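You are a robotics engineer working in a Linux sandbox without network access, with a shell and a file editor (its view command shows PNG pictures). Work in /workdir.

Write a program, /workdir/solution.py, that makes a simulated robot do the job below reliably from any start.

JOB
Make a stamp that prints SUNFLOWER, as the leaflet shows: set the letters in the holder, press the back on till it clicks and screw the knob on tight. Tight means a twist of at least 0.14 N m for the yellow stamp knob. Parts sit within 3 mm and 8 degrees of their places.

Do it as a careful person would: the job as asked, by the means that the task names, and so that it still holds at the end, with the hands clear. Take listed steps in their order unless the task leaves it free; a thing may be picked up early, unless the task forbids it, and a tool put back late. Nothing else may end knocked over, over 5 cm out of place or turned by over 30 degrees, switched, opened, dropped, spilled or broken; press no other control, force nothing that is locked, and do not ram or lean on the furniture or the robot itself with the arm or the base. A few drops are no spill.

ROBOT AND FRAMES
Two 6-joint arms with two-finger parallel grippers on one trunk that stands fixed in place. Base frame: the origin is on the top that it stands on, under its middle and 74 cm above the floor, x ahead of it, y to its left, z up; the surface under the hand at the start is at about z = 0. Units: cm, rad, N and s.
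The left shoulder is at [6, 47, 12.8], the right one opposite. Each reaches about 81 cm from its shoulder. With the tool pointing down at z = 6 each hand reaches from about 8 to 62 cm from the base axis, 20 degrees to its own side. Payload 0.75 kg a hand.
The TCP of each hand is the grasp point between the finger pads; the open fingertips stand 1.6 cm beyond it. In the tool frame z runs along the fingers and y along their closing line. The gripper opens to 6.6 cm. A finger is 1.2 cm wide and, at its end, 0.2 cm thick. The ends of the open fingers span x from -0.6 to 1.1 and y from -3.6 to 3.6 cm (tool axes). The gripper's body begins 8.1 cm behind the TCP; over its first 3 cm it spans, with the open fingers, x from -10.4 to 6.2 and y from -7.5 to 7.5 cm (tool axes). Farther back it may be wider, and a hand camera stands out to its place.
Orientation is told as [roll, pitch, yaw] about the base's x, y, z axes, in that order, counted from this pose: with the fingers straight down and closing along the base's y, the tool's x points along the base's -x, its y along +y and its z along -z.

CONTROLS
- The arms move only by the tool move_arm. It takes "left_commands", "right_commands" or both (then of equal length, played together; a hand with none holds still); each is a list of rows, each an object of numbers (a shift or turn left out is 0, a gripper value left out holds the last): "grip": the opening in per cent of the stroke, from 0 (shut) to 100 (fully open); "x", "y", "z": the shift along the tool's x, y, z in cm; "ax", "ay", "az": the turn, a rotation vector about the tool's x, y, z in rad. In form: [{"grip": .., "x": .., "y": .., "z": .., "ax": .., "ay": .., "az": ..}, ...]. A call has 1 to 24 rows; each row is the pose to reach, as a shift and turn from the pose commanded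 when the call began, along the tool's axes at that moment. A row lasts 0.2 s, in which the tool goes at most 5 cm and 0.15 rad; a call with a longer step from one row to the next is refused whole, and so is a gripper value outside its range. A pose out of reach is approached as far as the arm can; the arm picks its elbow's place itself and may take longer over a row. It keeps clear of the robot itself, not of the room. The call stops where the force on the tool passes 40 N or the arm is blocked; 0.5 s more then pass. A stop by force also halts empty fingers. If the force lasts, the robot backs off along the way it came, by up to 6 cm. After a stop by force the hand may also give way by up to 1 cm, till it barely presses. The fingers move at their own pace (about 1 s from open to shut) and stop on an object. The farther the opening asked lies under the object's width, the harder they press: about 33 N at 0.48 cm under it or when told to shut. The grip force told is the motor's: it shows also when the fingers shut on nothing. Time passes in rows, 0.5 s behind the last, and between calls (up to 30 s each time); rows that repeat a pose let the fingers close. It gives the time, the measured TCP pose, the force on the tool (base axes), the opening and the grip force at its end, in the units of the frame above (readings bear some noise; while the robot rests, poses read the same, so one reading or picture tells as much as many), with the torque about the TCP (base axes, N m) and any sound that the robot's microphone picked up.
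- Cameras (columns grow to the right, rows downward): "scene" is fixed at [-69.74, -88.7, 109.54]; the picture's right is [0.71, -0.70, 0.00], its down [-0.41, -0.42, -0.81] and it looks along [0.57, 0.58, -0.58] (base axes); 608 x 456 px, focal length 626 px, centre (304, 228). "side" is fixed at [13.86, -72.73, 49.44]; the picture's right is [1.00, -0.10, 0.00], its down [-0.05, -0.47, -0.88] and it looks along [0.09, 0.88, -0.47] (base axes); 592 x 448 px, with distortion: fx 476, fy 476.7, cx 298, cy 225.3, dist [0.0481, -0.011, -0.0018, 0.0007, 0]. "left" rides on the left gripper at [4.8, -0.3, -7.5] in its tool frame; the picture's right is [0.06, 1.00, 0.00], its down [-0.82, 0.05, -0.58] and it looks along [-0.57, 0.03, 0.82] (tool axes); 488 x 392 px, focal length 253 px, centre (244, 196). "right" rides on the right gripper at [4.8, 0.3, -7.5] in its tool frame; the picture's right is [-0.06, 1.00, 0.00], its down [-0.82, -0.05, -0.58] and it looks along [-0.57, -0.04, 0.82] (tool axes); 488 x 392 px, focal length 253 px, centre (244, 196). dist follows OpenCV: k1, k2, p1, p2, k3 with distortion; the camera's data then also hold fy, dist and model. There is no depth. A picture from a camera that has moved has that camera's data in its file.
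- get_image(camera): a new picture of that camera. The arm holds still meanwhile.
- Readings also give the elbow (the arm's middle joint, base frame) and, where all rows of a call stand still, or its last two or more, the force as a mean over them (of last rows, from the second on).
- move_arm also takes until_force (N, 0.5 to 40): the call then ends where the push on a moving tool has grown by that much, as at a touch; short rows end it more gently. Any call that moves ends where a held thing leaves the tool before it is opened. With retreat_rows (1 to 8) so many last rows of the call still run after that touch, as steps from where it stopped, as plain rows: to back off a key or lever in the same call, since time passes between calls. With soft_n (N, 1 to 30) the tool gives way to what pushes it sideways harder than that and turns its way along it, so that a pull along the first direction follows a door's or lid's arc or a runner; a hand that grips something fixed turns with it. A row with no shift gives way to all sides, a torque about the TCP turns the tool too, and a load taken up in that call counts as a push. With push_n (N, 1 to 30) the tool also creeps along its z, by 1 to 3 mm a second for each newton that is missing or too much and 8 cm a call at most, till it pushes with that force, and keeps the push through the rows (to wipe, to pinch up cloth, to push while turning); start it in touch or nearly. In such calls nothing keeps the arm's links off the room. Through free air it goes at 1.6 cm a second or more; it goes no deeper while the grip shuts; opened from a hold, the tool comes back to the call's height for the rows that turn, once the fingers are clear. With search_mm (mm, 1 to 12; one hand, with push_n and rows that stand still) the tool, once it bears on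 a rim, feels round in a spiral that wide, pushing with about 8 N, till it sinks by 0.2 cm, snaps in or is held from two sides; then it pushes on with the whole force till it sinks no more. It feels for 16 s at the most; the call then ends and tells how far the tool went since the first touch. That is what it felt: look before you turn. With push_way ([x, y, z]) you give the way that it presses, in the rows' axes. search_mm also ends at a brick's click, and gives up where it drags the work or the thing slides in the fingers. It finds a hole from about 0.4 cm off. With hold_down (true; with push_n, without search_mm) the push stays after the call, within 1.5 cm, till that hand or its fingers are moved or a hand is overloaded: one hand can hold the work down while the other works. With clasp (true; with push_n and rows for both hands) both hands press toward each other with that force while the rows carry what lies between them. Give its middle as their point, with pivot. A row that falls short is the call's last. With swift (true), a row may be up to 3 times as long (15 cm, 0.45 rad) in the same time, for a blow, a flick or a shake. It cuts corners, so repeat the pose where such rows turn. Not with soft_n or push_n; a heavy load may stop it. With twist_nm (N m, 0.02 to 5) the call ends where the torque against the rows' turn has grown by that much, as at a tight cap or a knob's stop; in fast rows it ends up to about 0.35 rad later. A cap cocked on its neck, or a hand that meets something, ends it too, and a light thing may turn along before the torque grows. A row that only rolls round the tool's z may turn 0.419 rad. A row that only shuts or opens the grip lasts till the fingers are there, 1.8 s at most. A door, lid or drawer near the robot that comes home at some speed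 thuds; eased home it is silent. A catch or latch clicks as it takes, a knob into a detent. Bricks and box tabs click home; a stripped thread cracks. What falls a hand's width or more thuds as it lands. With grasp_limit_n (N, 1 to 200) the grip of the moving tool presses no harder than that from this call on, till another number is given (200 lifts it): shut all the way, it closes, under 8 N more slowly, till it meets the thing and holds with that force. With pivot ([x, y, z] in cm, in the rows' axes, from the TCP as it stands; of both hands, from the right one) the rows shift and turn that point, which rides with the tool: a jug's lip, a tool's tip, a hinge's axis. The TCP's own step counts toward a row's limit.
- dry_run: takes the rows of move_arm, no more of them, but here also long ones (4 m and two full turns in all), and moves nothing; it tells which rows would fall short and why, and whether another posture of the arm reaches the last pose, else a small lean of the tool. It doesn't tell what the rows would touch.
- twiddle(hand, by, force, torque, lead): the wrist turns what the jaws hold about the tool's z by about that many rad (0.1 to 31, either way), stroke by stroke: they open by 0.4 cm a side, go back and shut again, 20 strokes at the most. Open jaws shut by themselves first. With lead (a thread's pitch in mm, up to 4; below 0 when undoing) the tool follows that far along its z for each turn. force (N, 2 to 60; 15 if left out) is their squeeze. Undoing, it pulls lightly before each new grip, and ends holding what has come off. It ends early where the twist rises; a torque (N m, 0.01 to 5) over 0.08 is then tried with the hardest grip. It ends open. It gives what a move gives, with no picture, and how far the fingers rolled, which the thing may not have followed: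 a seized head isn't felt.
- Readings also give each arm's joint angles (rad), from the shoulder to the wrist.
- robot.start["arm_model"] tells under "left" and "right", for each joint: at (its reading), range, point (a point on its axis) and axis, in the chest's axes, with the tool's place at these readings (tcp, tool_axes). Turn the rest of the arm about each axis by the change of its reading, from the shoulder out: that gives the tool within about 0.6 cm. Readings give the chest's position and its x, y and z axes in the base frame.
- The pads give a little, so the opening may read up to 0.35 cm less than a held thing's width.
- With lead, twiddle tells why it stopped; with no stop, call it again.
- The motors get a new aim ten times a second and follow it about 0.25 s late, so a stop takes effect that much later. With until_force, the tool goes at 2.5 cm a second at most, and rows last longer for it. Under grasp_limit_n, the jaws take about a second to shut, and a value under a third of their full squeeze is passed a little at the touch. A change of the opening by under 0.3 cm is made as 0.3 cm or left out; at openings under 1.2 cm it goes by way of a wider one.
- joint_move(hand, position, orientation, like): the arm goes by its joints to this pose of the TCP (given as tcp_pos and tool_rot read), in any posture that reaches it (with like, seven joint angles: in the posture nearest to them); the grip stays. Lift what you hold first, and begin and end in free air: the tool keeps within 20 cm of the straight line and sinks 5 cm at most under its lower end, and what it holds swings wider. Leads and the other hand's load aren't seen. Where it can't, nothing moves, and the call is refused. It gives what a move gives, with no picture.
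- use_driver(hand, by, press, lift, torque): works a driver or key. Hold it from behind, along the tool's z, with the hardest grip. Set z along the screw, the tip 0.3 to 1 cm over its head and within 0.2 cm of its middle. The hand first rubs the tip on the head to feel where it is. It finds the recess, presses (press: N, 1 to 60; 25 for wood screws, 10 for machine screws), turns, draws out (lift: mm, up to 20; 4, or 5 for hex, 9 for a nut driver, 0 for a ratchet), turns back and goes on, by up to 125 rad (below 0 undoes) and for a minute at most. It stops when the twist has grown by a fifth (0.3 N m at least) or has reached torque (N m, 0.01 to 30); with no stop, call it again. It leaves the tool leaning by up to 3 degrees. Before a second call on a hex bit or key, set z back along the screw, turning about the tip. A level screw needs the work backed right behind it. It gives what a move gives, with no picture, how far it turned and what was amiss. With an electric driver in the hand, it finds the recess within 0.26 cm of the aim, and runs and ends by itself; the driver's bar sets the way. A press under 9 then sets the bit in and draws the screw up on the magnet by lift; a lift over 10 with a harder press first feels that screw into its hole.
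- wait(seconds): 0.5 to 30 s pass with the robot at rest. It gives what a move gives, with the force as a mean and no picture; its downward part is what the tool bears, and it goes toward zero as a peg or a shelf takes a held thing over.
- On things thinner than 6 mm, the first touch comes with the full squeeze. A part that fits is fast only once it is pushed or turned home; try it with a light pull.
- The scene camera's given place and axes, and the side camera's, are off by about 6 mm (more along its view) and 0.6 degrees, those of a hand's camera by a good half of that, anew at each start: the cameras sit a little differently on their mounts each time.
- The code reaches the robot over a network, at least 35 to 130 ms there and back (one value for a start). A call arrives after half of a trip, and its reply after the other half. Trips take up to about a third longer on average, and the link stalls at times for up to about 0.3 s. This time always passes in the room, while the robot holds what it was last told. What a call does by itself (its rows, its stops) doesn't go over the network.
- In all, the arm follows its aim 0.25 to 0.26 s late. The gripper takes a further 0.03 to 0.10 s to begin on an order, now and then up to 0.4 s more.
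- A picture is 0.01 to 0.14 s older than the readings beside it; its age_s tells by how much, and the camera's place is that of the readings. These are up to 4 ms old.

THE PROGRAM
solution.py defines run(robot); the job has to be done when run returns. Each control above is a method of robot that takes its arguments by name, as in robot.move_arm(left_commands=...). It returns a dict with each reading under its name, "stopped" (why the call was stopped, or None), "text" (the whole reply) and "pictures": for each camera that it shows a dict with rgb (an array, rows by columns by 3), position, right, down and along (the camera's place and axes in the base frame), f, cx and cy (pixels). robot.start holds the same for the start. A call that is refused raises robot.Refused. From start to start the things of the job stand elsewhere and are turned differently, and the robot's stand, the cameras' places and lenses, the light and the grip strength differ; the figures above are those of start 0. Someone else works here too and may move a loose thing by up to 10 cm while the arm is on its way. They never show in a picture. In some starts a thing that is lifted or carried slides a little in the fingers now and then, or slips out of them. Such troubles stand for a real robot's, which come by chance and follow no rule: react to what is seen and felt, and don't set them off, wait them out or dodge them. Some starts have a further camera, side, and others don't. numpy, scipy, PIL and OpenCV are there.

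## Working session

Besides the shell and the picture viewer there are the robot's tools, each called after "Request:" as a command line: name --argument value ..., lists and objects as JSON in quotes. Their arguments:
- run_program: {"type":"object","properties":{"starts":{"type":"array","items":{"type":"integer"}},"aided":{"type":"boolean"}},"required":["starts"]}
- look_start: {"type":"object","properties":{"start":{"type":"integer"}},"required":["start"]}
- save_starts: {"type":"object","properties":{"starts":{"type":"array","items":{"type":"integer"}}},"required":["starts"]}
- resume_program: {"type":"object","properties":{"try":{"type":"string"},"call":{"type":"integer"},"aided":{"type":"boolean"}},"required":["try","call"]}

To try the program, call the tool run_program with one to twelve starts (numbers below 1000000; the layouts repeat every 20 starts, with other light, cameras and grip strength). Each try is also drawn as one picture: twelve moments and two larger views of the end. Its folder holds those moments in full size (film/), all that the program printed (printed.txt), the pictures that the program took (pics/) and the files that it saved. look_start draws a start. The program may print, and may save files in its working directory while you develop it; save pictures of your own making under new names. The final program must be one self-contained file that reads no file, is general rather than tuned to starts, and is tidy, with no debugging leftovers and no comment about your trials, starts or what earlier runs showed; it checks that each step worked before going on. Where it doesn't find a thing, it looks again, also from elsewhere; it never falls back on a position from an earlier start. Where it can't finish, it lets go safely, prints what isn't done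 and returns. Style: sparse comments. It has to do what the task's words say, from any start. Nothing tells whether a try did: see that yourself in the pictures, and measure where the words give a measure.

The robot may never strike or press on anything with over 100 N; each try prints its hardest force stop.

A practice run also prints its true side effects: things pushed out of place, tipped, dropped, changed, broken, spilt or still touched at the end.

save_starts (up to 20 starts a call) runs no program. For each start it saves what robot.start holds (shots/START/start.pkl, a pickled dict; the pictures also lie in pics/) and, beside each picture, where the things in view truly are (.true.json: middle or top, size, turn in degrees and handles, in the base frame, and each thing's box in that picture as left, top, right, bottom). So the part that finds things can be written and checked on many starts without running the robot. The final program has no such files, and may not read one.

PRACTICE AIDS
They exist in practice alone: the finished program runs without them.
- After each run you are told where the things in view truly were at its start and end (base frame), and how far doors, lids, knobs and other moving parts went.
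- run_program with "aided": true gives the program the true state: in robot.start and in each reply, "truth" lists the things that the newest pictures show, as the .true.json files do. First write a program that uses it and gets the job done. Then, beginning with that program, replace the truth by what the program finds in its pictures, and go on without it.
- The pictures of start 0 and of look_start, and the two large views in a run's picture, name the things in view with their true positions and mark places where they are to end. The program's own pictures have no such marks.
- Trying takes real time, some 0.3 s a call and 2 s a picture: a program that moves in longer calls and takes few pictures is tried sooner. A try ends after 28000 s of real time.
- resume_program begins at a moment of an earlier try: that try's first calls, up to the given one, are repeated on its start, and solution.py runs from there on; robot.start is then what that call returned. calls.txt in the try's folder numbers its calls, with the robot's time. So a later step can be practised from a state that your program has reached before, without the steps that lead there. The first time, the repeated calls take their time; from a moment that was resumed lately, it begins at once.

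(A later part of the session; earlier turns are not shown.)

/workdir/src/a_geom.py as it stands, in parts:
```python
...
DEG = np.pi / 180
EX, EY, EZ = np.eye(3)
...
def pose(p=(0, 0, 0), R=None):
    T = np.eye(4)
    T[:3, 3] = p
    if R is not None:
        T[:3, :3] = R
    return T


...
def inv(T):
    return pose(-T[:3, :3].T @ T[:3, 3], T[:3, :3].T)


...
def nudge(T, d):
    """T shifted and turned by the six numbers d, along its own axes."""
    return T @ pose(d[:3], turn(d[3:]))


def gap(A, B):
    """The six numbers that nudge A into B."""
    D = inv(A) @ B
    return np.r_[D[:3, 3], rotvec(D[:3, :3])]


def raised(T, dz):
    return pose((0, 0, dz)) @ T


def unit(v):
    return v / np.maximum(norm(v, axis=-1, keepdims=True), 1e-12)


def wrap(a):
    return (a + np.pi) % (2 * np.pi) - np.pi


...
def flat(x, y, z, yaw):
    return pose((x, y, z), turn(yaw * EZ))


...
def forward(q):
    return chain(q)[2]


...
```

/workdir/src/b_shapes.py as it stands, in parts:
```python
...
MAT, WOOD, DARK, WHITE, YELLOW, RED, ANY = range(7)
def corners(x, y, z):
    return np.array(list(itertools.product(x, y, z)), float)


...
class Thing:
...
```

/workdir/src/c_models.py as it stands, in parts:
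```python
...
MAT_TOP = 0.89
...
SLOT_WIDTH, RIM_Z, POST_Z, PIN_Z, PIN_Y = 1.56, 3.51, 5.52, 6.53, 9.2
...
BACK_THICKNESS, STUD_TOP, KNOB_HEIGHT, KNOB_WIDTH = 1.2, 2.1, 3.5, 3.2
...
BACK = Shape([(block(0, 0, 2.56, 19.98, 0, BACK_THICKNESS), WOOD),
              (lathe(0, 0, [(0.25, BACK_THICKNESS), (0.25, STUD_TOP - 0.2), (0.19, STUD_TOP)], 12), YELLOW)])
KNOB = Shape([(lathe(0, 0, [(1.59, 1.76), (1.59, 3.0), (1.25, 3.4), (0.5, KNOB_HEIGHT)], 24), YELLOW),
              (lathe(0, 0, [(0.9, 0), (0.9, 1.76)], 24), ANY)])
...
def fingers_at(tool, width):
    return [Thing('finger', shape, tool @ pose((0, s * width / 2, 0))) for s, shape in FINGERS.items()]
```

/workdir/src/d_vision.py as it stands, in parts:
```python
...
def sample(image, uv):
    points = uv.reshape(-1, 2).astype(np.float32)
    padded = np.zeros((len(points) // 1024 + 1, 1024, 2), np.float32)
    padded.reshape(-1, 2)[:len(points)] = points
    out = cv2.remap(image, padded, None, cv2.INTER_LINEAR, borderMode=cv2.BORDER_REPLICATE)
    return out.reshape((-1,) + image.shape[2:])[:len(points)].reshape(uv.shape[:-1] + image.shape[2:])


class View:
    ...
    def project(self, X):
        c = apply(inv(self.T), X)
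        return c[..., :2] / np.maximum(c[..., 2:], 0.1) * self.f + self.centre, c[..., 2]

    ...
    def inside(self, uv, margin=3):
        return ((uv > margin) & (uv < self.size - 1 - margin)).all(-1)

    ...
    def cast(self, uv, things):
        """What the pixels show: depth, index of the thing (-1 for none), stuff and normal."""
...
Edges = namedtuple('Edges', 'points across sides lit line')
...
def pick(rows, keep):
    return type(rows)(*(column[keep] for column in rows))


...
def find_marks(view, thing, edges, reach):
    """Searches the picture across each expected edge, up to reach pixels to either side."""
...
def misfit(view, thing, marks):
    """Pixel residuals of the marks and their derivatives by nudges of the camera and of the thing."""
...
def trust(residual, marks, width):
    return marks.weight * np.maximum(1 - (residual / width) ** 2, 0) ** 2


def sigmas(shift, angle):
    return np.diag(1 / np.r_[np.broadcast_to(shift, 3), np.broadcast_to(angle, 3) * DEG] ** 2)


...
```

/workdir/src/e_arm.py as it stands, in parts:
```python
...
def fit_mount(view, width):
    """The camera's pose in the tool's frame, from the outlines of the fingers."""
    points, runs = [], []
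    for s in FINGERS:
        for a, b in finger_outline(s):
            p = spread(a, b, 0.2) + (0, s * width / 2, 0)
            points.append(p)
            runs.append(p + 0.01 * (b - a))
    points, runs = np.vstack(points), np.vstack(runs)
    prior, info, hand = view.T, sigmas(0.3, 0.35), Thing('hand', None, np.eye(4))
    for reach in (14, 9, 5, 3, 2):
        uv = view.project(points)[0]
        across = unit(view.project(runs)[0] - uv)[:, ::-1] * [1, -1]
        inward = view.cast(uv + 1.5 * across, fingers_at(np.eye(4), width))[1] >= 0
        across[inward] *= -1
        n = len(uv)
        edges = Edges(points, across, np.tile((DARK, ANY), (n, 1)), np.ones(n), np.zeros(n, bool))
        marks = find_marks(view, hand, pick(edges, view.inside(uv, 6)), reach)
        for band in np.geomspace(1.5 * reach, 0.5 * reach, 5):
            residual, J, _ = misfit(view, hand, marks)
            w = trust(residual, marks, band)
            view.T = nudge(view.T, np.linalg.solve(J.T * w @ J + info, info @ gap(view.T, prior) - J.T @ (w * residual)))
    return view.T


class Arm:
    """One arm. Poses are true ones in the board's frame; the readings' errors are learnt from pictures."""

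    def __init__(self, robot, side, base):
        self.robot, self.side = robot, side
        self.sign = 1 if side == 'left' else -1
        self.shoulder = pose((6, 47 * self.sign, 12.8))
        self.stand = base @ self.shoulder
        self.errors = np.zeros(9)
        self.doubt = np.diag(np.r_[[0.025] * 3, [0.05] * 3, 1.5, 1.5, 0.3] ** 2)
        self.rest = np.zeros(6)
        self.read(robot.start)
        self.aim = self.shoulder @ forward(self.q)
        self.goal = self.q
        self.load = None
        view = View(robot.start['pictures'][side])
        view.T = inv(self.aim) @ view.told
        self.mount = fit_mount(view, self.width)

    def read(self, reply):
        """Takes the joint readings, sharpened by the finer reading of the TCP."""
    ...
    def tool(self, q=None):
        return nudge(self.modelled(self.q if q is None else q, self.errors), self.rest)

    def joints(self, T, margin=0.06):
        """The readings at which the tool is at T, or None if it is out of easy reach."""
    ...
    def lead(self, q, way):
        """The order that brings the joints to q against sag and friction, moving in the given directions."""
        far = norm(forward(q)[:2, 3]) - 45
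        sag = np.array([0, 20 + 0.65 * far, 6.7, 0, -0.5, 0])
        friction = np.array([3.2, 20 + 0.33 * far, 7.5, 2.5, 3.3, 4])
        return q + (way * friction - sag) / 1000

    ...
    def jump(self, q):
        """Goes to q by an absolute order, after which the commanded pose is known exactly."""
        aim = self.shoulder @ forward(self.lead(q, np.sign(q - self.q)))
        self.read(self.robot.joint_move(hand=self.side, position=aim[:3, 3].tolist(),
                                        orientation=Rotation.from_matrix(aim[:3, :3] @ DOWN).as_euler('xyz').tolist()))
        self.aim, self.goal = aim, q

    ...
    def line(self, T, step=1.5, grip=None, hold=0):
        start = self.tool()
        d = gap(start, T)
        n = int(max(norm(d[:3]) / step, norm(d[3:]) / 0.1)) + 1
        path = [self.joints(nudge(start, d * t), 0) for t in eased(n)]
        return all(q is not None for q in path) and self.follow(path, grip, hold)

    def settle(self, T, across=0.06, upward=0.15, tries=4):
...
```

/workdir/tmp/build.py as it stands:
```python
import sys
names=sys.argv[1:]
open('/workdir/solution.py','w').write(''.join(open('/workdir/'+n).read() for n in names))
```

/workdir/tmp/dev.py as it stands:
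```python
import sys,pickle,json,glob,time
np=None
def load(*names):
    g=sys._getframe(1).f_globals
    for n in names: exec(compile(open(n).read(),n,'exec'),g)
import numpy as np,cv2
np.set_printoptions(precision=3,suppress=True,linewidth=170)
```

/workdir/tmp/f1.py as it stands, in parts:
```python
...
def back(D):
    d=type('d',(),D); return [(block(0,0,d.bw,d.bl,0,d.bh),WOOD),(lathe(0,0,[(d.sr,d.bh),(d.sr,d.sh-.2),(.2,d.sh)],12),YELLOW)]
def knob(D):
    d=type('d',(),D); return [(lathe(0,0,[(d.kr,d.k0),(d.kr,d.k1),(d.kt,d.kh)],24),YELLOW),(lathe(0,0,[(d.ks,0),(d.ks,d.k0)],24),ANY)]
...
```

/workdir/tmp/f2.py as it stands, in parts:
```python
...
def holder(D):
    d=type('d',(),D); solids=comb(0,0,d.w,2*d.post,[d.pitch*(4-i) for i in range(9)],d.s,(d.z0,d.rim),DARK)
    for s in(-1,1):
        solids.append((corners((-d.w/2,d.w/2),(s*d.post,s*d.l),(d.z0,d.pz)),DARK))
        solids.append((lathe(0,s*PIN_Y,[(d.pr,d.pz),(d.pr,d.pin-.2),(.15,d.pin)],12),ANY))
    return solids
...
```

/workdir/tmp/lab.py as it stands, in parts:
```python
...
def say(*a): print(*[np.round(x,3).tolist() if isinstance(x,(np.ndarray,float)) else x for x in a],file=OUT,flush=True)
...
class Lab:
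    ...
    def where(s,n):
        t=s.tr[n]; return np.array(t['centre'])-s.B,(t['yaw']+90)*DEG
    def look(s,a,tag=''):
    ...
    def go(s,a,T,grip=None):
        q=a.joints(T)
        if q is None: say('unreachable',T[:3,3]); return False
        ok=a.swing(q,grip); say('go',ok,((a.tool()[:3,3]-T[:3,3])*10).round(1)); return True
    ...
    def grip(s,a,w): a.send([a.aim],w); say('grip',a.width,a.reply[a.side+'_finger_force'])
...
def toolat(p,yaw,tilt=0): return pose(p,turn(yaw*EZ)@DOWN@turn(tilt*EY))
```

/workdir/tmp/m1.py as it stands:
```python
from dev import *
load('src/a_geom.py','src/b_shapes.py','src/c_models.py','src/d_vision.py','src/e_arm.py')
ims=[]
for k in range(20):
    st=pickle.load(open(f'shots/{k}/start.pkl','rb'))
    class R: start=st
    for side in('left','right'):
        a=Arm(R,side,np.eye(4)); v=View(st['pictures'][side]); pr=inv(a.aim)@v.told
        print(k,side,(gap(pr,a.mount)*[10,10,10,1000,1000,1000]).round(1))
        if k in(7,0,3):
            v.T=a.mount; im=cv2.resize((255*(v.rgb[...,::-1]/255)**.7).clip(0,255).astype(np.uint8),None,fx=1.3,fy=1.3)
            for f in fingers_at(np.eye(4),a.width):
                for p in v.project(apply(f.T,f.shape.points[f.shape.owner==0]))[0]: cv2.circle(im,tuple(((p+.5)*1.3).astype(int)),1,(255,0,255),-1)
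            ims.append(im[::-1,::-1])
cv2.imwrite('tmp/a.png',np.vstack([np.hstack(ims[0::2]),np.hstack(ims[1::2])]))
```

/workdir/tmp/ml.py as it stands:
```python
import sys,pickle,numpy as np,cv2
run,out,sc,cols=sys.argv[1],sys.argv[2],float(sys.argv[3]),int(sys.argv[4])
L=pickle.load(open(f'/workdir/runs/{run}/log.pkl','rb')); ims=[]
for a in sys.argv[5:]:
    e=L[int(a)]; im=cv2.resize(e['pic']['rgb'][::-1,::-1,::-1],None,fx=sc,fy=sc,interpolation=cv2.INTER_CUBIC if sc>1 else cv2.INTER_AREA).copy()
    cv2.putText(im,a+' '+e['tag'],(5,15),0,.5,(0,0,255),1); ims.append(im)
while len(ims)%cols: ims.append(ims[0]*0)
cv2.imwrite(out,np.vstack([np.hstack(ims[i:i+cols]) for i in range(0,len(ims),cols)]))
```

View /workdir/tmp/a.png

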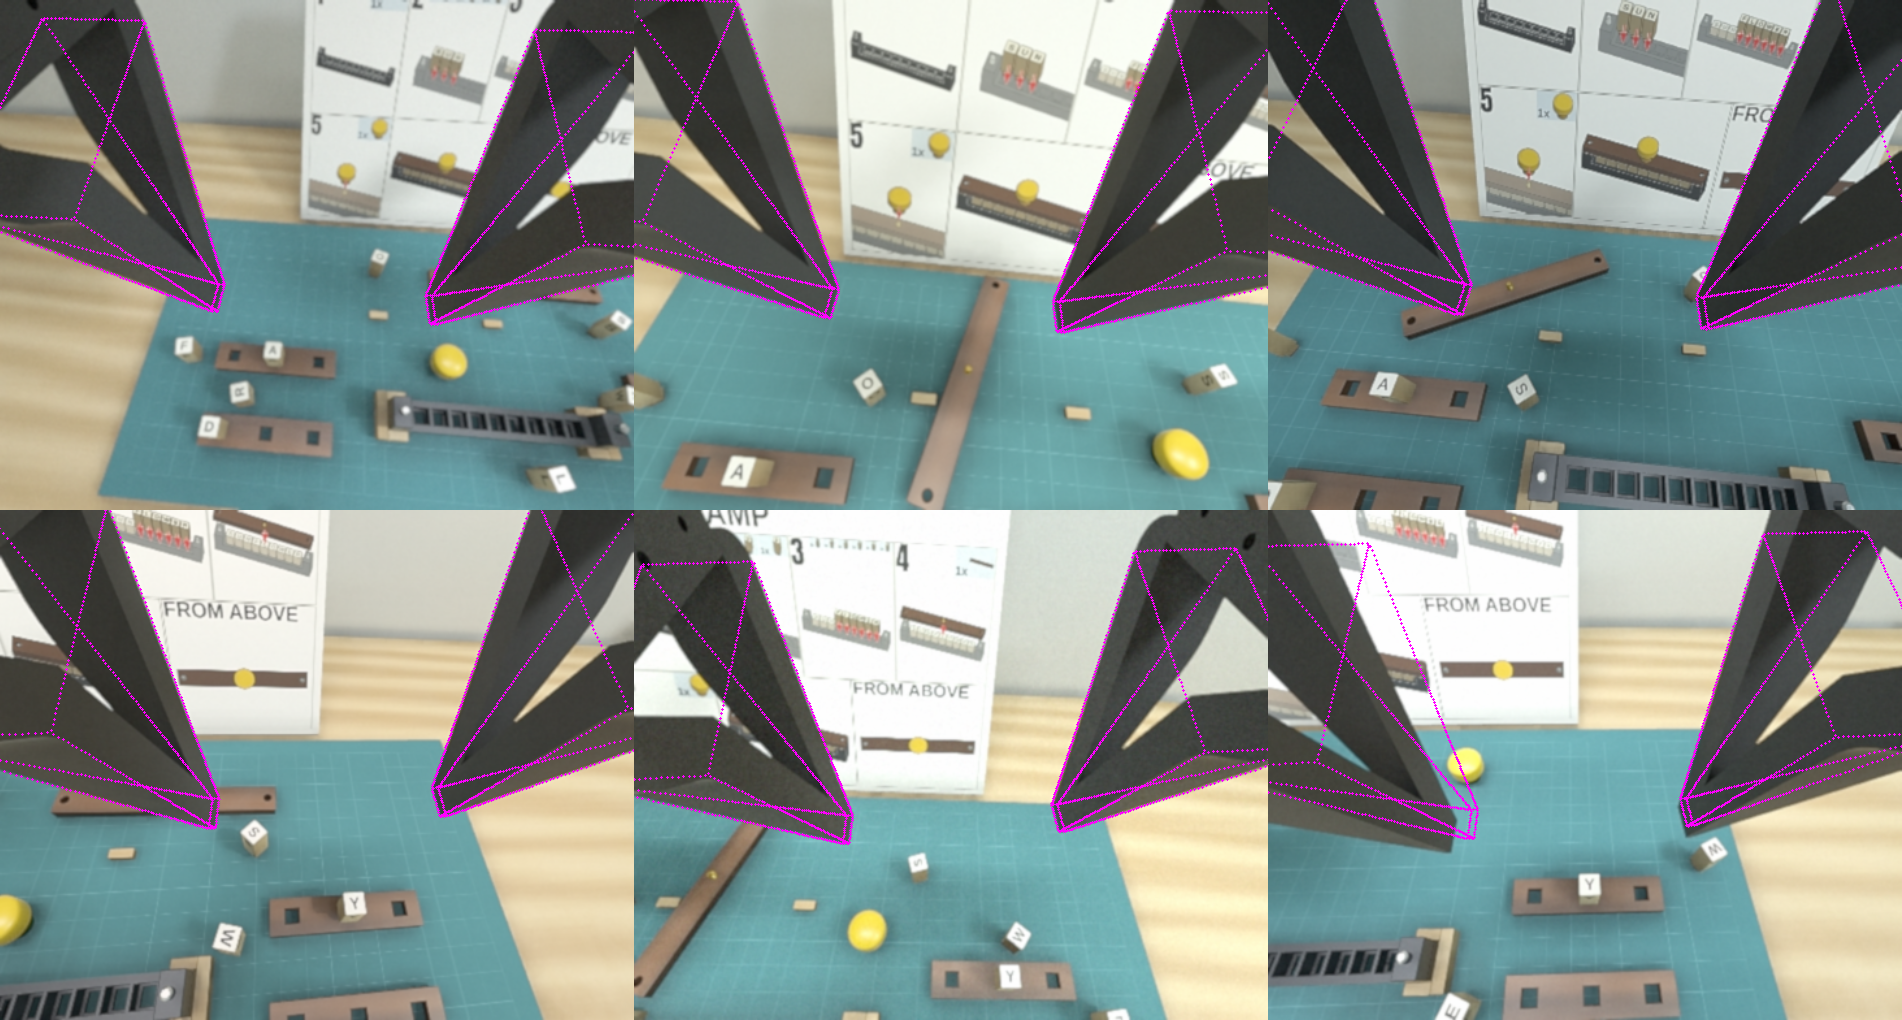

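```bash
cd /workdir; python - <<'E'
s=open('src/e_arm.py').read()
a=s.index("    points, runs = np.vstack(points), np.vstack(runs)\n"); b=s.index("class Arm:")
s=s[:a]+'''    points, runs = np.vstack(points), np.vstack(runs)
    prior, info, hand = view.T, sigmas(0.35, 0.35), Thing('hand', None, np.eye(4))
    uv = view.project(points)[0]
    across = unit(view.project(runs)[0] - uv)[:, ::-1] * [1, -1]
    across[view.cast(uv + 1.5 * across, fingers_at(np.eye(4), width))[1] >= 0] *= -1
    shifts = corners(np.arange(-12, 13) / 10, np.arange(-12, 13) / 10, np.arange(-6, 7) / 4)
    uv = view.project(points - shifts[:, None] @ prior[:3, :3].T)[0]
    dark = cv2.GaussianBlur(view.suits[..., DARK] - 0.3 * view.rgb.mean(2) / 100, (0, 0), 1.5)
    score = (sample(dark, uv - 3 * across) - sample(dark, uv + 3 * across)).clip(-0.5, 0.5).sum(1)
    view.T = prior @ pose(shifts[np.argmax(score - 2 * (shifts ** 2).sum(1))])
    n = len(points)
    edges = Edges(points, across, np.tile((DARK, ANY), (n, 1)), np.ones(n), np.zeros(n, bool))
    for reach in (5, 3, 2, 2):
        marks = find_marks(view, hand, pick(edges, view.inside(view.project(points)[0], 6)), reach)
        for band in np.geomspace(1.5 * reach, 0.5 * reach, 5):
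            residual, J, _ = misfit(view, hand, marks)
            w = trust(residual, marks, band)
            view.T = nudge(view.T, np.linalg.solve(J.T * w @ J + info, info @ gap(view.T, prior) - J.T @ (w * residual)))
    view.share = (abs(residual) < 0.7).mean()
    return view.T


'''+s[b:]
s=s.replace("        self.mount = fit_mount(view, self.width)\n","        self.mount = fit_mount(view, self.width)\n        self.share = view.share\n")
open('src/e_arm.py','w').write(s)
E
sed -i 's/.round(1))$/.round(1),round(a.share,2))/' tmp/m1.py; python tmp/m1.py | paste - -
```

```text
0 left [ 1.8 -0.3 -5.8  0.2  3.4 -2. ] 0.97	0 right [ 2.9 -3.5  0.3  3.8  2.1 -3.3] 0.98
1 left [-2.3  3.5 -1.6  1.9 -0.3  5.7] 0.96	1 right [-1.2  1.9 -4.5  1.2 -3.9  2.9] 0.98
2 left [-1.2  0.  -4.8  0.8  3.6  0.8] 0.99	2 right [ 3.2 -1.1 -2.5  0.1  1.8 -0.2] 0.98
3 left [-3.   1.5  1.1  0.1  3.4 -1.5] 0.99	3 right [-0.2  3.3 -6.1 -1.5  2.8 -0.6] 0.99
4 left [ 2.1 -0.7  0.5 -4.3  5.8 -0.3] 0.99	4 right [ 0.4 -1.2  4.5 -2.5 -2.7  2.3] 0.97
5 left [-2.9 -0.1 -5.7 -2.7  2.2 -0.2] 0.98	5 right [-1.1 -1.6 -1.2  1.2 -5.1 -3.3] 0.99
6 left [-0.3 -0.5  2.9  1.5  3.8 -1.7] 0.99	6 right [ 4.3  0.6  1.2 -0.2  4.   3.3] 0.96
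7 left [-0.6 -0.9  6.6 -4.7  0.7 -3.7] 0.99	7 right [-4.1  3.5  5.2 -1.3 -5.8  2.5] 1.0
8 left [-1.6 -0.1 -3.7  1.7  0.2  0. ] 1.0	8 right [-1.5 -2.   6.9 -2.8  0.6 -2.8] 0.99
9 left [ 4.9 -1.6 -1.   6.2  2.3  4.4] 0.98	9 right [ 2.  -2.2  2.7  2.7 -2.4  0.7] 0.98
10 left [ 4.5  2.3  2.2  1.3  2.2 -0.8] 1.0	10 right [ 1.2 -0.1 -0.7 -0.7 -2.9 -1.6] 0.98
11 left [-2.  -1.4  1.7  1.7  1.   3.1] 1.0	11 right [-2.  -3.6 -4.6  3.4 -3.1  0.8] 1.0
12 left [ 1.8  2.9  2.9 -1.6  2.4  2.8] 0.99	12 right [-0.2  3.9  7.4 -3.2 -1.5  1.1] 0.99
13 left [-1.2  2.8  4.5 -4.  -4.1 -0.4] 0.98	13 right [ 2.4 -2.9  3.2  0.4  0.6 -7.6] 1.0
14 left [-0.5 -0.9  4.3  6.1 -1.6  2.1] 1.0	14 right [-4.   2.1 -3.5 -1.9 -5.1  0.6] 0.97
15 left [ 3.7  3.4 -1.1  4.8  3.6  0.5] 0.98	15 right [-2.  -1.8 -0.3  2.6 -0.6 -8.6] 0.99
16 left [ 4.6 -2.9 -0.6  1.9  3.9 -2. ] 1.0	16 right [-0.6  2.2 -0.7 -0.8 -4.5 -2.9] 0.98
17 left [-0.7  0.1 -3.8  4.2  1.6  0.3] 1.0	17 right [ 0.8  0.  -2.9 -2.4 -1.4 -1.3] 0.97
18 left [-1.6  2.8 -0.9 -0.   2.6 -2.4] 0.96	18 right [-0.6  0.1  1.4  4.4 -3.2  5.7] 0.99
19 left [ 1.7  2.  -3.8 -2.8  0.5  2.5] 0.97	19 right [-4.6  2.5 -1.3 -3.2 -2.7  1. ] 0.99
```

```bash
cd /workdir; python - <<'E'
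import json,numpy as np
for k in range(20):
    T={}
    for c in('scene','side','left','right'):
        import glob
        for f in glob.glob(f'shots/{k}/pics/*{c}.true.json'):
            j=json.load(open(f)); 
            for t in (j['things'] if isinstance(j,dict) else j): T[t['name']]=t
    if k==0:
        for t in T.values(): print({a:b for a,b in t.items() if a!='box'})
    B=np.r_[T['stamp board']['centre'][:2],0]
    print(k,B[:2],*[(n[:12],(np.array(t['centre'])-B).round(1).tolist(),t.get('yaw')) for n,t in T.items() if 'letter' not in n and 'board' not in n and 'holder' not in n])
E
```

```text
{'name': 'letter o peg', 'centre': [45.2, 13.8, 3.1], 'size': [1.5, 1.5, 4.3], 'yaw': 159.0, 'tilt': 0, 'foot_top_z': [0.9, 5.2]}
{'name': 'letter f peg', 'centre': [33.3, 33.3, 3.1], 'size': [1.5, 1.5, 4.3], 'yaw': -78.0, 'tilt': 0, 'foot_top_z': [0.9, 5.2]}
{'name': 'letter s peg', 'centre': [39.5, -11.0, 3.1], 'size': [1.5, 1.5, 4.3], 'yaw': -136.0, 'tilt': 0, 'foot_top_z': [0.9, 5.2]}
{'name': 'letter w peg', 'centre': [31.9, -9.4, 3.1], 'size': [1.5, 1.5, 4.3], 'yaw': 165.0, 'tilt': 0, 'foot_top_z': [0.9, 5.2]}
{'name': 'letter e peg', 'centre': [17.5, 8.4, 2.2], 'size': [1.5, 1.5, 4.3], 'yaw': -113.0, 'tilt': 0, 'foot_top_z': [0.0, 4.3]}
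{'name': 'letter r peg', 'centre': [29.5, 27.0, 3.1], 'size': [1.5, 1.5, 4.3], 'yaw': 16.0, 'tilt': 0, 'foot_top_z': [0.9, 5.2]}
{'name': 'letter n peg', 'centre': [19.6, 19.5, 2.2], 'size': [1.5, 1.5, 4.3], 'yaw': -80.0, 'tilt': 0, 'foot_top_z': [0.0, 4.3]}
{'name': 'letter l peg', 'centre': [25.0, -0.5, 3.1], 'size': [1.5, 1.5, 4.3], 'yaw': -165.0, 'tilt': 0, 'foot_top_z': [0.9, 5.2]}
{'name': 'letter u peg', 'centre': [17.3, -19.6, 2.2], 'size': [1.5, 1.5, 4.3], 'yaw': 101.0, 'tilt': 0, 'foot_top_z': [0.0, 4.3]}
{'name': 'stamp back', 'centre': [44.5, -2.8, 2.0], 'size': [20.0, 2.6, 2.1], 'yaw': -91.0, 'tilt': 0, 'foot_top_z': [0.9, 3.0]}
{'name': 'yellow stamp knob', 'centre': [34.3, 6.8, 2.7], 'size': [3.2, 3.2, 3.5], 'yaw': -151.0, 'tilt': 0, 'foot_top_z': [0.9, 4.4]}
{'name': 'letter y peg', 'centre': [33.5, -18.5, 3.3], 'size': [1.5, 1.5, 4.3], 'yaw': -90.0, 'tilt': 0, 'foot_top_z': [1.1, 5.4]}
{'name': 'letter a peg', 'centre': [33.5, 24.5, 3.3], 'size': [1.5, 1.5, 4.3], 'yaw': -90.0, 'tilt': 0, 'foot_top_z': [1.1, 5.4]}
{'name': 'letter holder', 'centre': [29.0, 3.0, 4.1], 'size': [20.0, 2.6, 4.8], 'yaw': -90.0, 'tilt': 0, 'foot_top_z': [1.7, 6.6]}
{'name': 'letter d peg', 'centre': [26.5, 29.0, 3.3], 'size': [1.5, 1.5, 4.3], 'yaw': -90.0, 'tilt': 0, 'foot_top_z': [1.1, 5.4]}
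{'name': 'stamp board', 'centre': [36.5, 3.0, 1.4], 'size': [72.0, 32.0, 2.7], 'yaw': -90.0, 'tilt': 0, 'foot_top_z': [0.0, 2.7]}
0 [36.5  3. ] ('stamp back', [8.0, -5.8, 2.0], -91.0) ('yellow stamp', [-2.2, 3.8, 2.7], -151.0)
1 [36.5  3. ] ('stamp back', [3.3, 11.8, 2.7], 87.0) ('yellow stamp', [6.1, -13.1, 2.7], -76.0)
2 [36.5  3. ] ('stamp back', [8.0, -8.4, 2.0], 100.0) ('yellow stamp', [9.5, 10.7, 2.7], -13.0)
3 [31.5 -2. ] ('stamp back', [5.4, 7.0, 2.0], -16.0) ('yellow stamp', [0.5, -9.3, 2.7], -180.0)
4 [36.5  3. ] ('stamp back', [5.2, -4.4, 2.3], -82.0) ('yellow stamp', [-2.1, 4.9, 2.7], 180.0)
5 [31.5  3. ] ('stamp back', [5.0, 20.5, 2.0], 65.0) ('yellow stamp', [11.4, -6.6, 2.7], -99.0)
6 [36.5 -7. ] ('stamp back', [0.0, 6.6, 2.0], 89.0) ('yellow stamp', [9.4, -12.6, 2.7], -64.0)
7 [36.5  3. ] ('stamp back', [7.2, 15.0, 2.0], 117.0) ('yellow stamp', [9.4, -9.6, 2.7], -14.0)
8 [36.5 13. ] ('stamp back', [9.1, 8.7, 2.0], 64.0) ('yellow stamp', [8.8, -16.8, 2.7], -145.0)
9 [31.5 -2. ] ('stamp back', [6.3, 1.5, 2.0], 149.0) ('yellow stamp', [4.0, -7.8, 2.7], -98.0) ('stamp leafle', [26.8, 0.0, 13.3], -90.0)
10 [36.5  8. ] ('stamp back', [9.3, 13.9, 2.0], 104.0) ('yellow stamp', [0.8, -6.5, 2.7], -77.0)
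11 [36.5  3. ] ('stamp back', [1.0, 12.6, 2.0], 92.0) ('yellow stamp', [9.1, 1.5, 2.7], 157.0)
12 [36.5  3. ] ('stamp back', [3.0, 4.0, 2.8], -90.0) ('yellow stamp', [6.8, -12.1, 2.7], 67.0)
13 [31.5 -2. ] ('stamp back', [3.5, 16.2, 2.5], 95.0) ('yellow stamp', [-3.0, 2.7, 2.7], 178.0)
14 [36.5  3. ] ('stamp back', [6.9, 6.8, 2.0], 40.0) ('yellow stamp', [-0.5, -17.1, 2.7], -137.0)
15 [31.5 -2. ] ('stamp back', [2.9, -4.1, 2.7], -88.0) ('yellow stamp', [9.0, -3.9, 2.7], 24.0)
16 [36.5  3. ] ('stamp back', [0.6, -6.4, 2.0], -72.0) ('yellow stamp', [9.5, 1.5, 2.7], 49.0)
17 [36.5 13. ] ('stamp back', [3.0, 4.0, 2.8], -90.0) ('yellow stamp', [-2.1, -5.2, 2.7], -76.0)
18 [36.5  3. ] ('stamp back', [9.3, 17.4, 2.0], 87.0) ('yellow stamp', [5.4, -4.9, 2.7], -42.0)
19 [36.5 13. ] ('stamp back', [7.1, 2.1, 2.0], -95.0) ('yellow stamp', [8.4, -15.0, 2.7], -163.0)
```

```bash
cd /workdir; cat > tmp/x6.py <<'E'
def main(L):
    l,r=L.arms['left'],L.arms['right']
    for a in(l,r): a.jump(a.joints(toolat((22-L.B[0],a.sign*36,24),0)))
    a=r; F=lambda:(a.reply['right_ft_force'],a.reply['right_ft_torque'])
    for p,yaw in(((-14,20),0),((-10,8),-50),((-6,12),40)):
        L.go(a,toolat((p[0],p[1]*a.sign,20),yaw*DEG*a.sign)); L.look(a,'survey')
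    mm=lambda d:(d*[10,10,10,1000,1000,1000]).round(1)
    p,yaw=L.where('stamp back'); back=Thing('back',BACK,flat(p[0],p[1],MAT_TOP,wrap(2*yaw)/2)); L.things=[back]
    G=toolat((0,0,.3),90*DEG,-15*DEG)@pose((-.3,0,-1.6))
    L.go(a,raised(back.T@G,8),4.); L.line(a,raised(back.T@G,3)); L.look(a,'pre'); L.line(a,back.T@G,.7); L.settle(a,back.T@G,.06,.1); L.look(a,'around')
    L.grip(a,0); a.load=back; a.grip=inv(a.tool())@back.T; hand=lambda:mm(gap(inv(G),a.grip))
    L.look(a,'gripped'); say('grip',hand())
    L.line(a,raised(a.tool(),9),1.5); L.look(a,'lifted'); say('grip',hand())
    S=lambda:L.holder.T@pose((0,0,POST_Z)); at=lambda z:raised(S(),z)@inv(a.grip)
    def rel(t): d=mm(gap(S(),a.tool()@a.grip)); say('   rel',t,d,*F()); return d
    L.go(a,at(4)); a.line(at(1.6),.7); L.look(a,'hover'); say('grip',hand()); L.settle(a,at(1.3),.05,.15); rel('before')
    a.line(at(.4),.2,hold=1); rel('down'); L.look(a,'down'); say('grip',hand()); rel('seen')
    for z in(.2,0,-.2,-.4):
        a.line(at(z),.2,hold=1); rel('z%.1f'%z)
    L.look(a,'on'); rel('seen'); say('grip',hand())
    for f in(8,14,20,26):
        way=(a.aim[:3,:3].T@-EZ).tolist(); a.read(L.r.move_arm(right_commands=[{}]*8,push_n=f,push_way=way)); rel('push %d'%f)
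        if 'click' in a.reply['text']: break
    L.look(a,'pushed'); rel('seen'); say('grip',hand())
    a.aim=a.shoulder@forward(a.lead(a.q,0)); L.grip(a,4); a.load=None; L.line(a,raised(a.tool(),6)); a.jump(a.joints(raised(a.tool(),2))); back.T=S(); L.look(a,'after'); say(mm(gap(S(),back.T)))
    p,yaw=L.where('yellow stamp knob'); knob=Thing('knob',KNOB,flat(p[0],p[1],MAT_TOP,0)); L.things=[back,knob]
    G=toolat((0,0,2.9),90*DEG)
    L.go(a,raised(knob.T@G,9),4.6); L.line(a,raised(knob.T@G,3)); L.look(a,'pre'); knob.T=pose(knob.T[:3,3]); L.line(a,knob.T@G,.7); L.settle(a,knob.T@G,.05,.15); L.look(a,'around'); knob.T=pose(knob.T[:3,3])
    L.grip(a,0); a.load=knob; a.grip=inv(a.tool())@knob.T
    L.look(a,'gripped'); say('grip',hand())
    L.line(a,raised(a.tool(),9),1.5); L.look(a,'lifted'); say('grip',hand())
    S=lambda:back.T@pose((0,0,BACK_THICKNESS))
    L.go(a,at(4)); a.line(at(1.5),.7); L.look(a,'hover'); say('grip',hand()); L.settle(a,at(1.2),.04,.15); rel('before')
    for z in(.8,.6,.4,.2,0):
        a.line(at(z),.2,hold=1); rel('z%.1f'%z)
        if F()[0][2]>6: break
    L.look(a,'on'); rel('seen'); say('grip',hand())
    for i in range(4):
        a.read(L.r.twiddle(hand='right',by=6.,force=15,torque=.18,lead=1.)); rel('twiddle'); say(a.width)
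        a.load=None; L.look(a,'tw')
        if a.reply['stopped']: break
    a.aim=a.shoulder@forward(a.lead(a.q,0)); L.grip(a,4.6);  L.line(a,raised(a.tool(),6)); L.look(a,'after')
E
python tmp/build.py src/a_geom.py src/b_shapes.py src/c_models.py src/d_vision.py src/e_arm.py tmp/lab.py tmp/x6.py
```

```text
(no output)
```

Request:
run_program --starts '[0]' --aided true

```text
start 0: the program crashed; ended at 0 s after 0 calls; force stops 0; side effects: none; picture: runs/010_start0/film.png
truly, at the start (base frame, cm): letter o peg middle [45.2, 13.8, 3.1], turned 159.0 degrees; letter f peg middle [33.3, 33.3, 3.1], turned -78.0 degrees; letter s peg middle [39.5, -11.0, 3.1], turned -136.0 degrees; letter w peg middle [31.9, -9.4, 3.1], turned 165.0 degrees; letter e peg middle [17.5, 8.4, 2.2], turned -113.0 degrees; letter r peg middle [29.5, 27.0, 3.1], turned 16.0 degrees; letter n peg middle [19.6, 19.5, 2.2], turned -80.0 degrees; letter l peg middle [25.0, -0.5, 3.1], turned -165.0 degrees; letter u peg middle [17.3, -19.6, 2.2], turned 101.0 degrees; stamp back middle [44.5, -2.8, 2.0], turned -91.0 degrees; yellow stamp knob middle [34.3, 6.8, 2.7], turned -151.0 degrees; letter y peg middle [33.5, -18.5, 3.3], turned -90.0 degrees; letter a peg middle [33.5, 24.5, 3.3], turned -90.0 degrees; letter holder middle [29.0, 3.0, 4.1], turned -90.0 degrees; letter d peg middle [26.5, 29.0, 3.3], turned -90.0 degrees; stamp board middle [36.5, 3.0, 1.4], turned -90.0 degrees
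truly, at the end (base frame, cm): letter o peg middle [45.2, 13.8, 3.1], turned 159.0 degrees; letter f peg middle [33.3, 33.3, 3.1], turned -78.0 degrees; letter s peg middle [39.5, -11.0, 3.1], turned -136.0 degrees; letter w peg middle [31.9, -9.4, 3.1], turned 165.0 degrees; letter e peg middle [17.5, 8.4, 2.2], turned -113.0 degrees; letter r peg middle [29.5, 27.0, 3.1], turned 16.0 degrees; letter n peg middle [19.6, 19.5, 2.2], turned -80.0 degrees; letter l peg middle [25.0, -0.5, 3.1], turned -165.0 degrees; letter u peg middle [17.3, -19.6, 2.2], turned 101.0 degrees; stamp back middle [44.5, -2.8, 2.0], turned -91.0 degrees; yellow stamp knob middle [34.3, 6.8, 2.7], turned -151.0 degrees; letter y peg middle [33.5, -18.5, 3.3], turned -90.0 degrees; letter a peg middle [33.5, 24.5, 3.3], turned -90.0 degrees; letter holder middle [29.0, 3.0, 4.1], turned -90.0 degrees; letter d peg middle [26.5, 29.0, 3.3], turned -90.0 degrees; stamp board middle [36.5, 3.0, 1.4], turned -90.0 degrees
Traceback (most recent call last):
KeyError: 'run'
```

```bash
cd /workdir; head -4 tmp/x5.py >> tmp/lab.py; tail -5 tmp/lab.py; python tmp/build.py src/a_geom.py src/b_shapes.py src/c_models.py src/d_vision.py src/e_arm.py tmp/lab.py tmp/x6.py
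```

```text
def toolat(p,yaw,tilt=0): return pose(p,turn(yaw*EZ)@DOWN@turn(tilt*EY))
def run(robot):
    L=Lab(robot)
    try: main(L)
    finally: L.save()
```

Request:
run_program --starts '[0]' --aided true

```text
start 0: the program ran to its end; ended at 94 s after 65 calls; force stops 0; side effects: none; picture: runs/011_start0/film.png
truly, at the start (base frame, cm): letter o peg middle [45.2, 13.8, 3.1], turned 159.0 degrees; letter f peg middle [33.3, 33.3, 3.1], turned -78.0 degrees; letter s peg middle [39.5, -11.0, 3.1], turned -136.0 degrees; letter w peg middle [31.9, -9.4, 3.1], turned 165.0 degrees; letter e peg middle [17.5, 8.4, 2.2], turned -113.0 degrees; letter r peg middle [29.5, 27.0, 3.1], turned 16.0 degrees; letter n peg middle [19.6, 19.5, 2.2], turned -80.0 degrees; letter l peg middle [25.0, -0.5, 3.1], turned -165.0 degrees; letter u peg middle [17.3, -19.6, 2.2], turned 101.0 degrees; stamp back middle [44.5, -2.8, 2.0], turned -91.0 degrees; yellow stamp knob middle [34.3, 6.8, 2.7], turned -151.0 degrees; letter y peg middle [33.5, -18.5, 3.3], turned -90.0 degrees; letter a peg middle [33.5, 24.5, 3.3], turned -90.0 degrees; letter holder middle [29.0, 3.0, 4.1], turned -90.0 degrees; letter d peg middle [26.5, 29.0, 3.3], turned -90.0 degrees; stamp board middle [36.5, 3.0, 1.4], turned -90.0 degrees
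truly, at the end (base frame, cm): letter o peg middle [45.2, 13.8, 3.1], turned 159.0 degrees; letter f peg middle [33.3, 33.3, 3.1], turned -78.0 degrees; letter s peg middle [39.5, -11.0, 3.1], turned -136.0 degrees; letter w peg middle [31.9, -9.4, 3.1], turned 165.0 degrees; letter e peg middle [17.5, 8.4, 2.2], turned -113.0 degrees; letter r peg middle [29.5, 27.0, 3.1], turned 16.0 degrees; letter n peg middle [19.6, 19.5, 2.2], turned -80.0 degrees; letter l peg middle [25.0, -0.5, 3.1], turned -165.0 degrees; letter u peg middle [17.3, -19.6, 2.2], turned 101.0 degrees; stamp back middle [29.9, 3.1, 6.9], turned -84.0 degrees; yellow stamp knob middle [34.3, 6.8, 2.7], turned -151.0 degrees; letter holder middle [28.8, 3.0, 4.3], turned -90.0 degrees; letter d peg middle [26.5, 29.0, 3.3], turned -90.0 degrees; stamp board middle [36.5, 3.0, 1.4], turned -90.0 degrees; letter a peg middle [33.5, 24.5, 3.3], turned -90.0 degrees; letter y peg middle [33.5, -18.5, 3.3], turned -90.0 degrees
```

```bash
cd /workdir; sed 's/, /,/g; s/\.0\b//g' runs/011_start0/log.txt | sed -n '7,$p' | cut -c1-200; grep -v 'taken$' runs/011_start0/texts.txt | grep '|' | cut -c1-420
```

```text
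go True [-0.2,0.1,-0.6]
line True [0.5,-0.9,-1.7] [1.4,1.8,1.1]
look 3 pre True [0.73,395,0.75,3,0.97,111] moved [-0.8,0.3,0.1,-0.7,4.7,-1.2] holder [0,0,-0,-0,0.5,-0.1]
line True [-0.3,-0.8,-0.1] [0.7,0,2.7]
settle 4 [2.2,-0.2,1.7]
look 4 around True [0.7,330,0,0,0.95,127] moved [-0.5,-0.6,-0,1.7,-1.8,0.8] holder [0,-0,-0,0,-0,-0]
grip 2.48 33.7
look 5 gripped True [0.65,261,0,0,0.1,12] moved [0.2,0.4,-0,-0.3,1.3,-0.3] holder [0,-0,-0,0,-0,-0]
grip [-3.8,-0.9,-1.8,2.8,10.9,3.5]
line True [0,-1,1.5] [-0.6,-0.2,-2.7]
look 6 lifted True [0.78,276,0.94,118,0.08,10] moved [0.6,0.2,0.4,-1.9,-0.8,0.2] holder [0.2,0.1,-0,0,1.6,0.9]
grip [-3.6,-1.1,-1.9,4.7,8.7,0.2]
go True [-0.1,-1,0.6]
look 7 hover True [0.74,322,0,0,0.14,15] moved [-0,0.2,-0.8,-3.8,0.7,-1.6] holder [0,0,0,-0,-0,0]
grip [-3.4,-1.2,-2.2,7,8,-18.7]
settle 1 [-0.2,0.2,-1.1]
   rel before [-0.2,0.2,11.9,-0,-0.7,0.9] [-1.5,-2.7,-0.6] [-0.05,-0.01,-0.02]
   rel down [0.4,1.7,9.7,8.7,-5.9,1.2] [0.3,-0.8,12.3] [-0.29,0.14,0.06]
look 8 down True [0.72,308,0,0,0.13,14] moved [-0,-0.2,-0.3,-0.2,-1,2.2] holder [0,0,0,-0,-0,0]
grip [-3.3,-0.6,-1.8,-0.3,9.6,-44.2]
   rel seen [0.6,2.3,10.4,2.6,-3.5,-26.4] [0.3,-0.8,12.3] [-0.29,0.14,0.06]
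   rel z0.2 [0.4,3.1,10.5,16,1.9,-19.6] [1.1,1.6,12.3] [-0.22,0.16,-0.18]
   rel z0 [0.5,3.4,10.4,20.8,-0.6,-14.7] [-0.1,0,14] [-0.04,0.18,-0.15]
   rel z-0.2 [0.6,3.4,10.2,24.2,-3,-13.6] [-1.9,-2.3,11.3] [0.12,0.06,-0.16]
   rel z-0.4 [0.7,3.8,10.1,28.4,-3.9,-13.3] [-1.6,-4.3,13] [0.06,0.05,-0.16]
look 9 on True [0.71,302,0,0,0.12,14] moved [-0.1,-0.3,-0,1.9,0.6,-2.5] holder [0,0,0,-0,-0,0]
   rel seen [1.1,4,9.6,6.5,-15,-19.5] [-1.6,-4.3,13] [0.06,0.05,-0.16]
grip [-3.2,-0.5,-2.4,-21.9,1.3,-52]
   rel push 8 [1,3.5,9.6,2,-14.9,-16.9] [-0.5,-1.9,10.2] [0.16,0.03,-0.11]
   rel push 14 [1,3.6,9.6,2.2,-14.9,-16.9] [-0.9,-2.1,12.6] [0,0.11,-0.08]
   rel push 20 [1.7,5,9.4,11.7,-20,-12.7] [-0.7,-2.3,20.3] [-0.28,0.16,-0.04]
   rel push 26 [2.9,7,8.8,25.4,-28.2,-10.3] [-1.1,-4,26.5] [-0.35,0.28,-0.06]
look 10 pushed True [0.68,290,0,0,0.12,14] moved [0.1,0.3,-0.2,-1.8,-0.6,1.8] holder [0,0,0,-0,-0,0]
   rel seen [2.1,6.8,8.8,14.9,-24.9,-24.3] [-1.1,-4,26.5] [-0.35,0.28,-0.06]
grip [-3.8,-0.6,-2.5,-33.1,2.3,-64.7]
grip 4 0
line True [-3.7,-9.3,-40.3] [-0.3,-0.6,-1.8]
look 11 after True [0.73,420,0,0,0.11,10] moved [0.1,0,0.3,0.4,-1,-0.6] holder [0,0,0,-0,-0,0]
[1.1,0.1,-0,0,0,3.4]
unreachable [-2.2,3.8,12.79]
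line False [-51.2,-42.7,59.8] [-0.6,-0.2,-2.2]
look 12 pre True [0.77,432,0,0,0.1,9,0.98,50] moved [-0.1,-0.3,-0.5,1.2,-0.2,1.2] holder [0,0,0,-0,-0,0]
line False [-51.1,-42.8,90.3] [-0.6,-0.2,-2.2]
settle 0 [-51.1,-42.8,90.3]
look 13 around True [0.77,422,0,0,0.1,9,0.92,48] moved [-0.1,-0.1,-0.2,0.2,-0.5,0.1] holder [0,0,0,-0,-0,0]
grip 0 25.9
look 14 gripped True [0.78,348,0,0,0.04,3,0.94,47] moved [0.4,0.3,1,-2.6,1.2,-0.3] holder [0,0,0,-0,-0,0]
grip [48.8,2.2,-99.7,-305.2,25,-46.3]
line True [1.8,-0.3,-1.3] [-2,-5.5,-2.5]
look 15 lifted True [0.85,412,0,0,0.14,9,0.06,3] moved [0.2,0.3,-0.3,1.7,1,0.7] holder [0,0,0,-0,-0,0]
grip [49.1,2.4,-99.6,-304.9,26.9,-46.3]
go True [0.5,-0.2,2]
look 16 hover True [0.8,379,0.45,25,0.11,9,0.14,7] moved [-0.4,0.5,0.7,0.8,0.8,-1.9] holder [1.4,0,-0,-0,8.4,1.3]
grip [49.9,2.5,-99.3,-309.8,31.2,-46.7]
settle 4 [-0.5,-0.5,1.5]
   rel before [-0.4,-0.7,13.5,0.4,0.2,-3.3] [1.6,5.2,1.5] [-0.01,-0.01,0]
   rel z0.8 [-0.6,-0.9,8.8,-0.1,-0.7,2.9] [0.1,-0.9,-0.2] [0.06,-0.05,-0.04]
   rel z0.6 [1.2,-0.3,6.6,1,-2.4,-4.8] [-0.2,0.6,1.3] [-0.1,0.05,0.05]
   rel z0.4 [-1.3,-0.1,3.7,0.4,1.7,5.5] [0.7,-0.3,-0.1] [0.08,-0.05,0]
   rel z0.2 [0.2,-0.9,2.6,-0.9,-1.6,-1.6] [0.1,-0.9,-0.2] [-0.11,0,0.01]
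   rel z0 [0.2,-0.6,-0.1,-0.8,0.2,-3.1] [1.1,1.3,1.9] [-0.09,0.01,-0.02]
look 17 on True [0.79,366,0.32,30,0.16,13,0.02,1] moved [-0.2,-0.1,-0.3,-0.1,-1,0.8] holder [1.5,0.3,0,-0.2,9.1,2.2]
   rel seen [-3,-0.4,0.4,-0.1,0.9,-41.8] [1.1,1.3,1.9] [-0.09,0.01,-0.02]
grip [50,2.7,-99.3,-310,31.6,-46.8]
   rel twiddle [-3.3,-0.9,-0.6,-1.9,2.4,-42.1] [0.7,0.7,1.1] [-0.08,0.03,0.02]
0
look 18 tw True [0.81,368,0.34,37,0.55,45,0.02,1] moved [-0.1,-0,-0.1,0.3,-0.3,-0.5] holder [1.5,0.4,0,-0.3,9.4,3.5]
grip 4.62 0.1
line True [0.5,1,-9.1] [-1.9,-2,-1.9]
look 19 after True [0.81,457,0.54,41,0.53,40,0.03,1] moved [0.5,-0.3,-0.2,-1.6,-1.1,1.6] holder [-0.6,0.1,-0,-0.1,-6.4,-0.7]
38 move_arm {} time: 61.6 | right hand out of reach, approached as far as the arm can: row 1 (row 1: the arm can't take that pose from this posture; short by 0.0 cm and 0.07 rad)
61 twiddle {'hand': 'right', 'by': 6.0, 'force': 15, 'torque': 0.18, 'lead': 1.0} time: 89.5 | fingers rolled: 0.0 | strokes: 0 | stopped: the jaws are shut, and hold nothing
```

View /workdir/runs/011_start0/film.png

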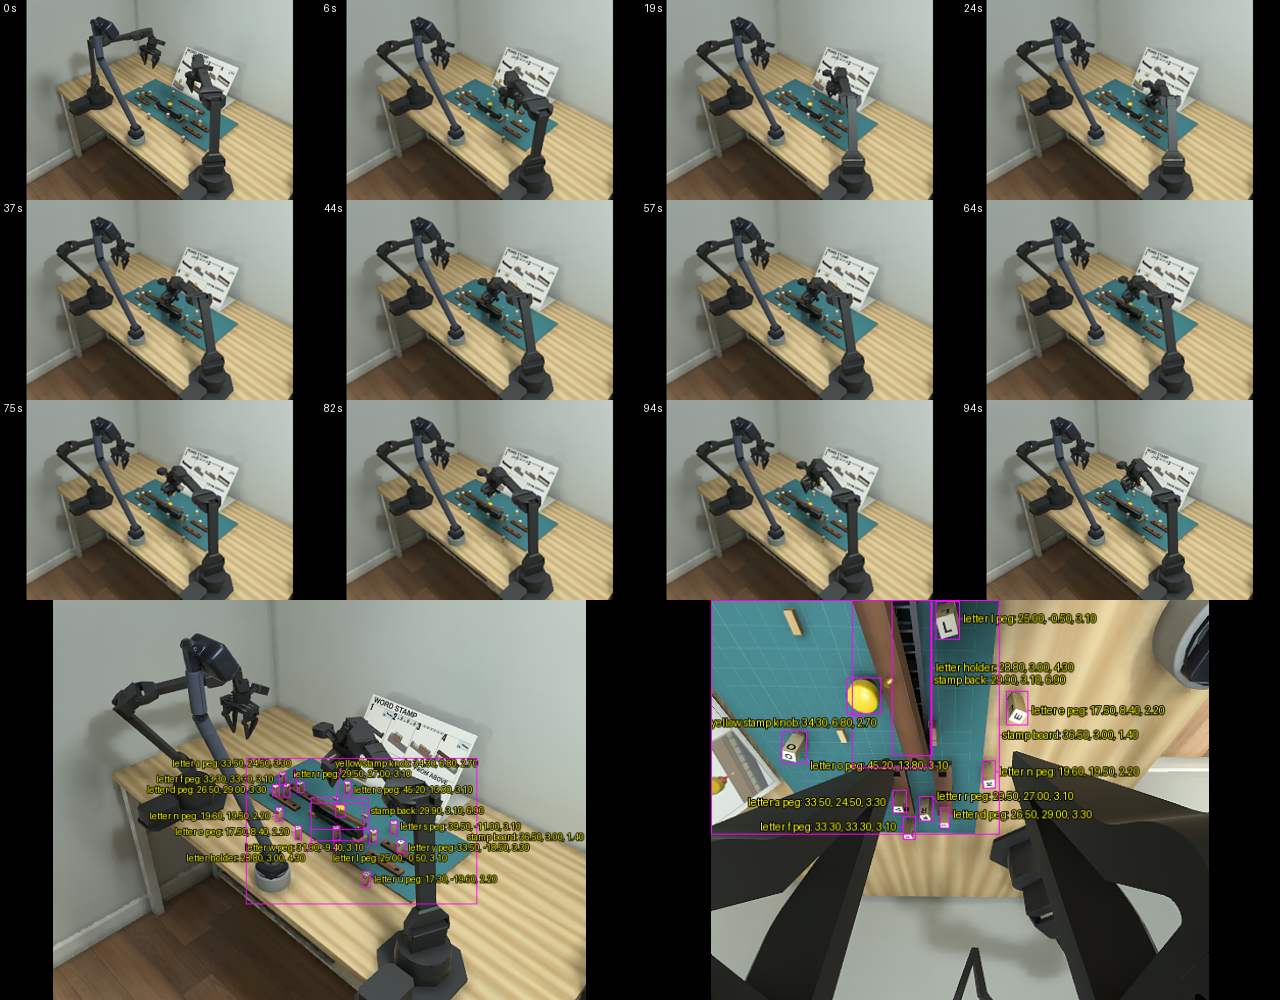

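```bash
cd /workdir; python tmp/ml.py 011_start0 tmp/a.png 1 3 3 4 5 6 7 8
```

```text
(no output)
```

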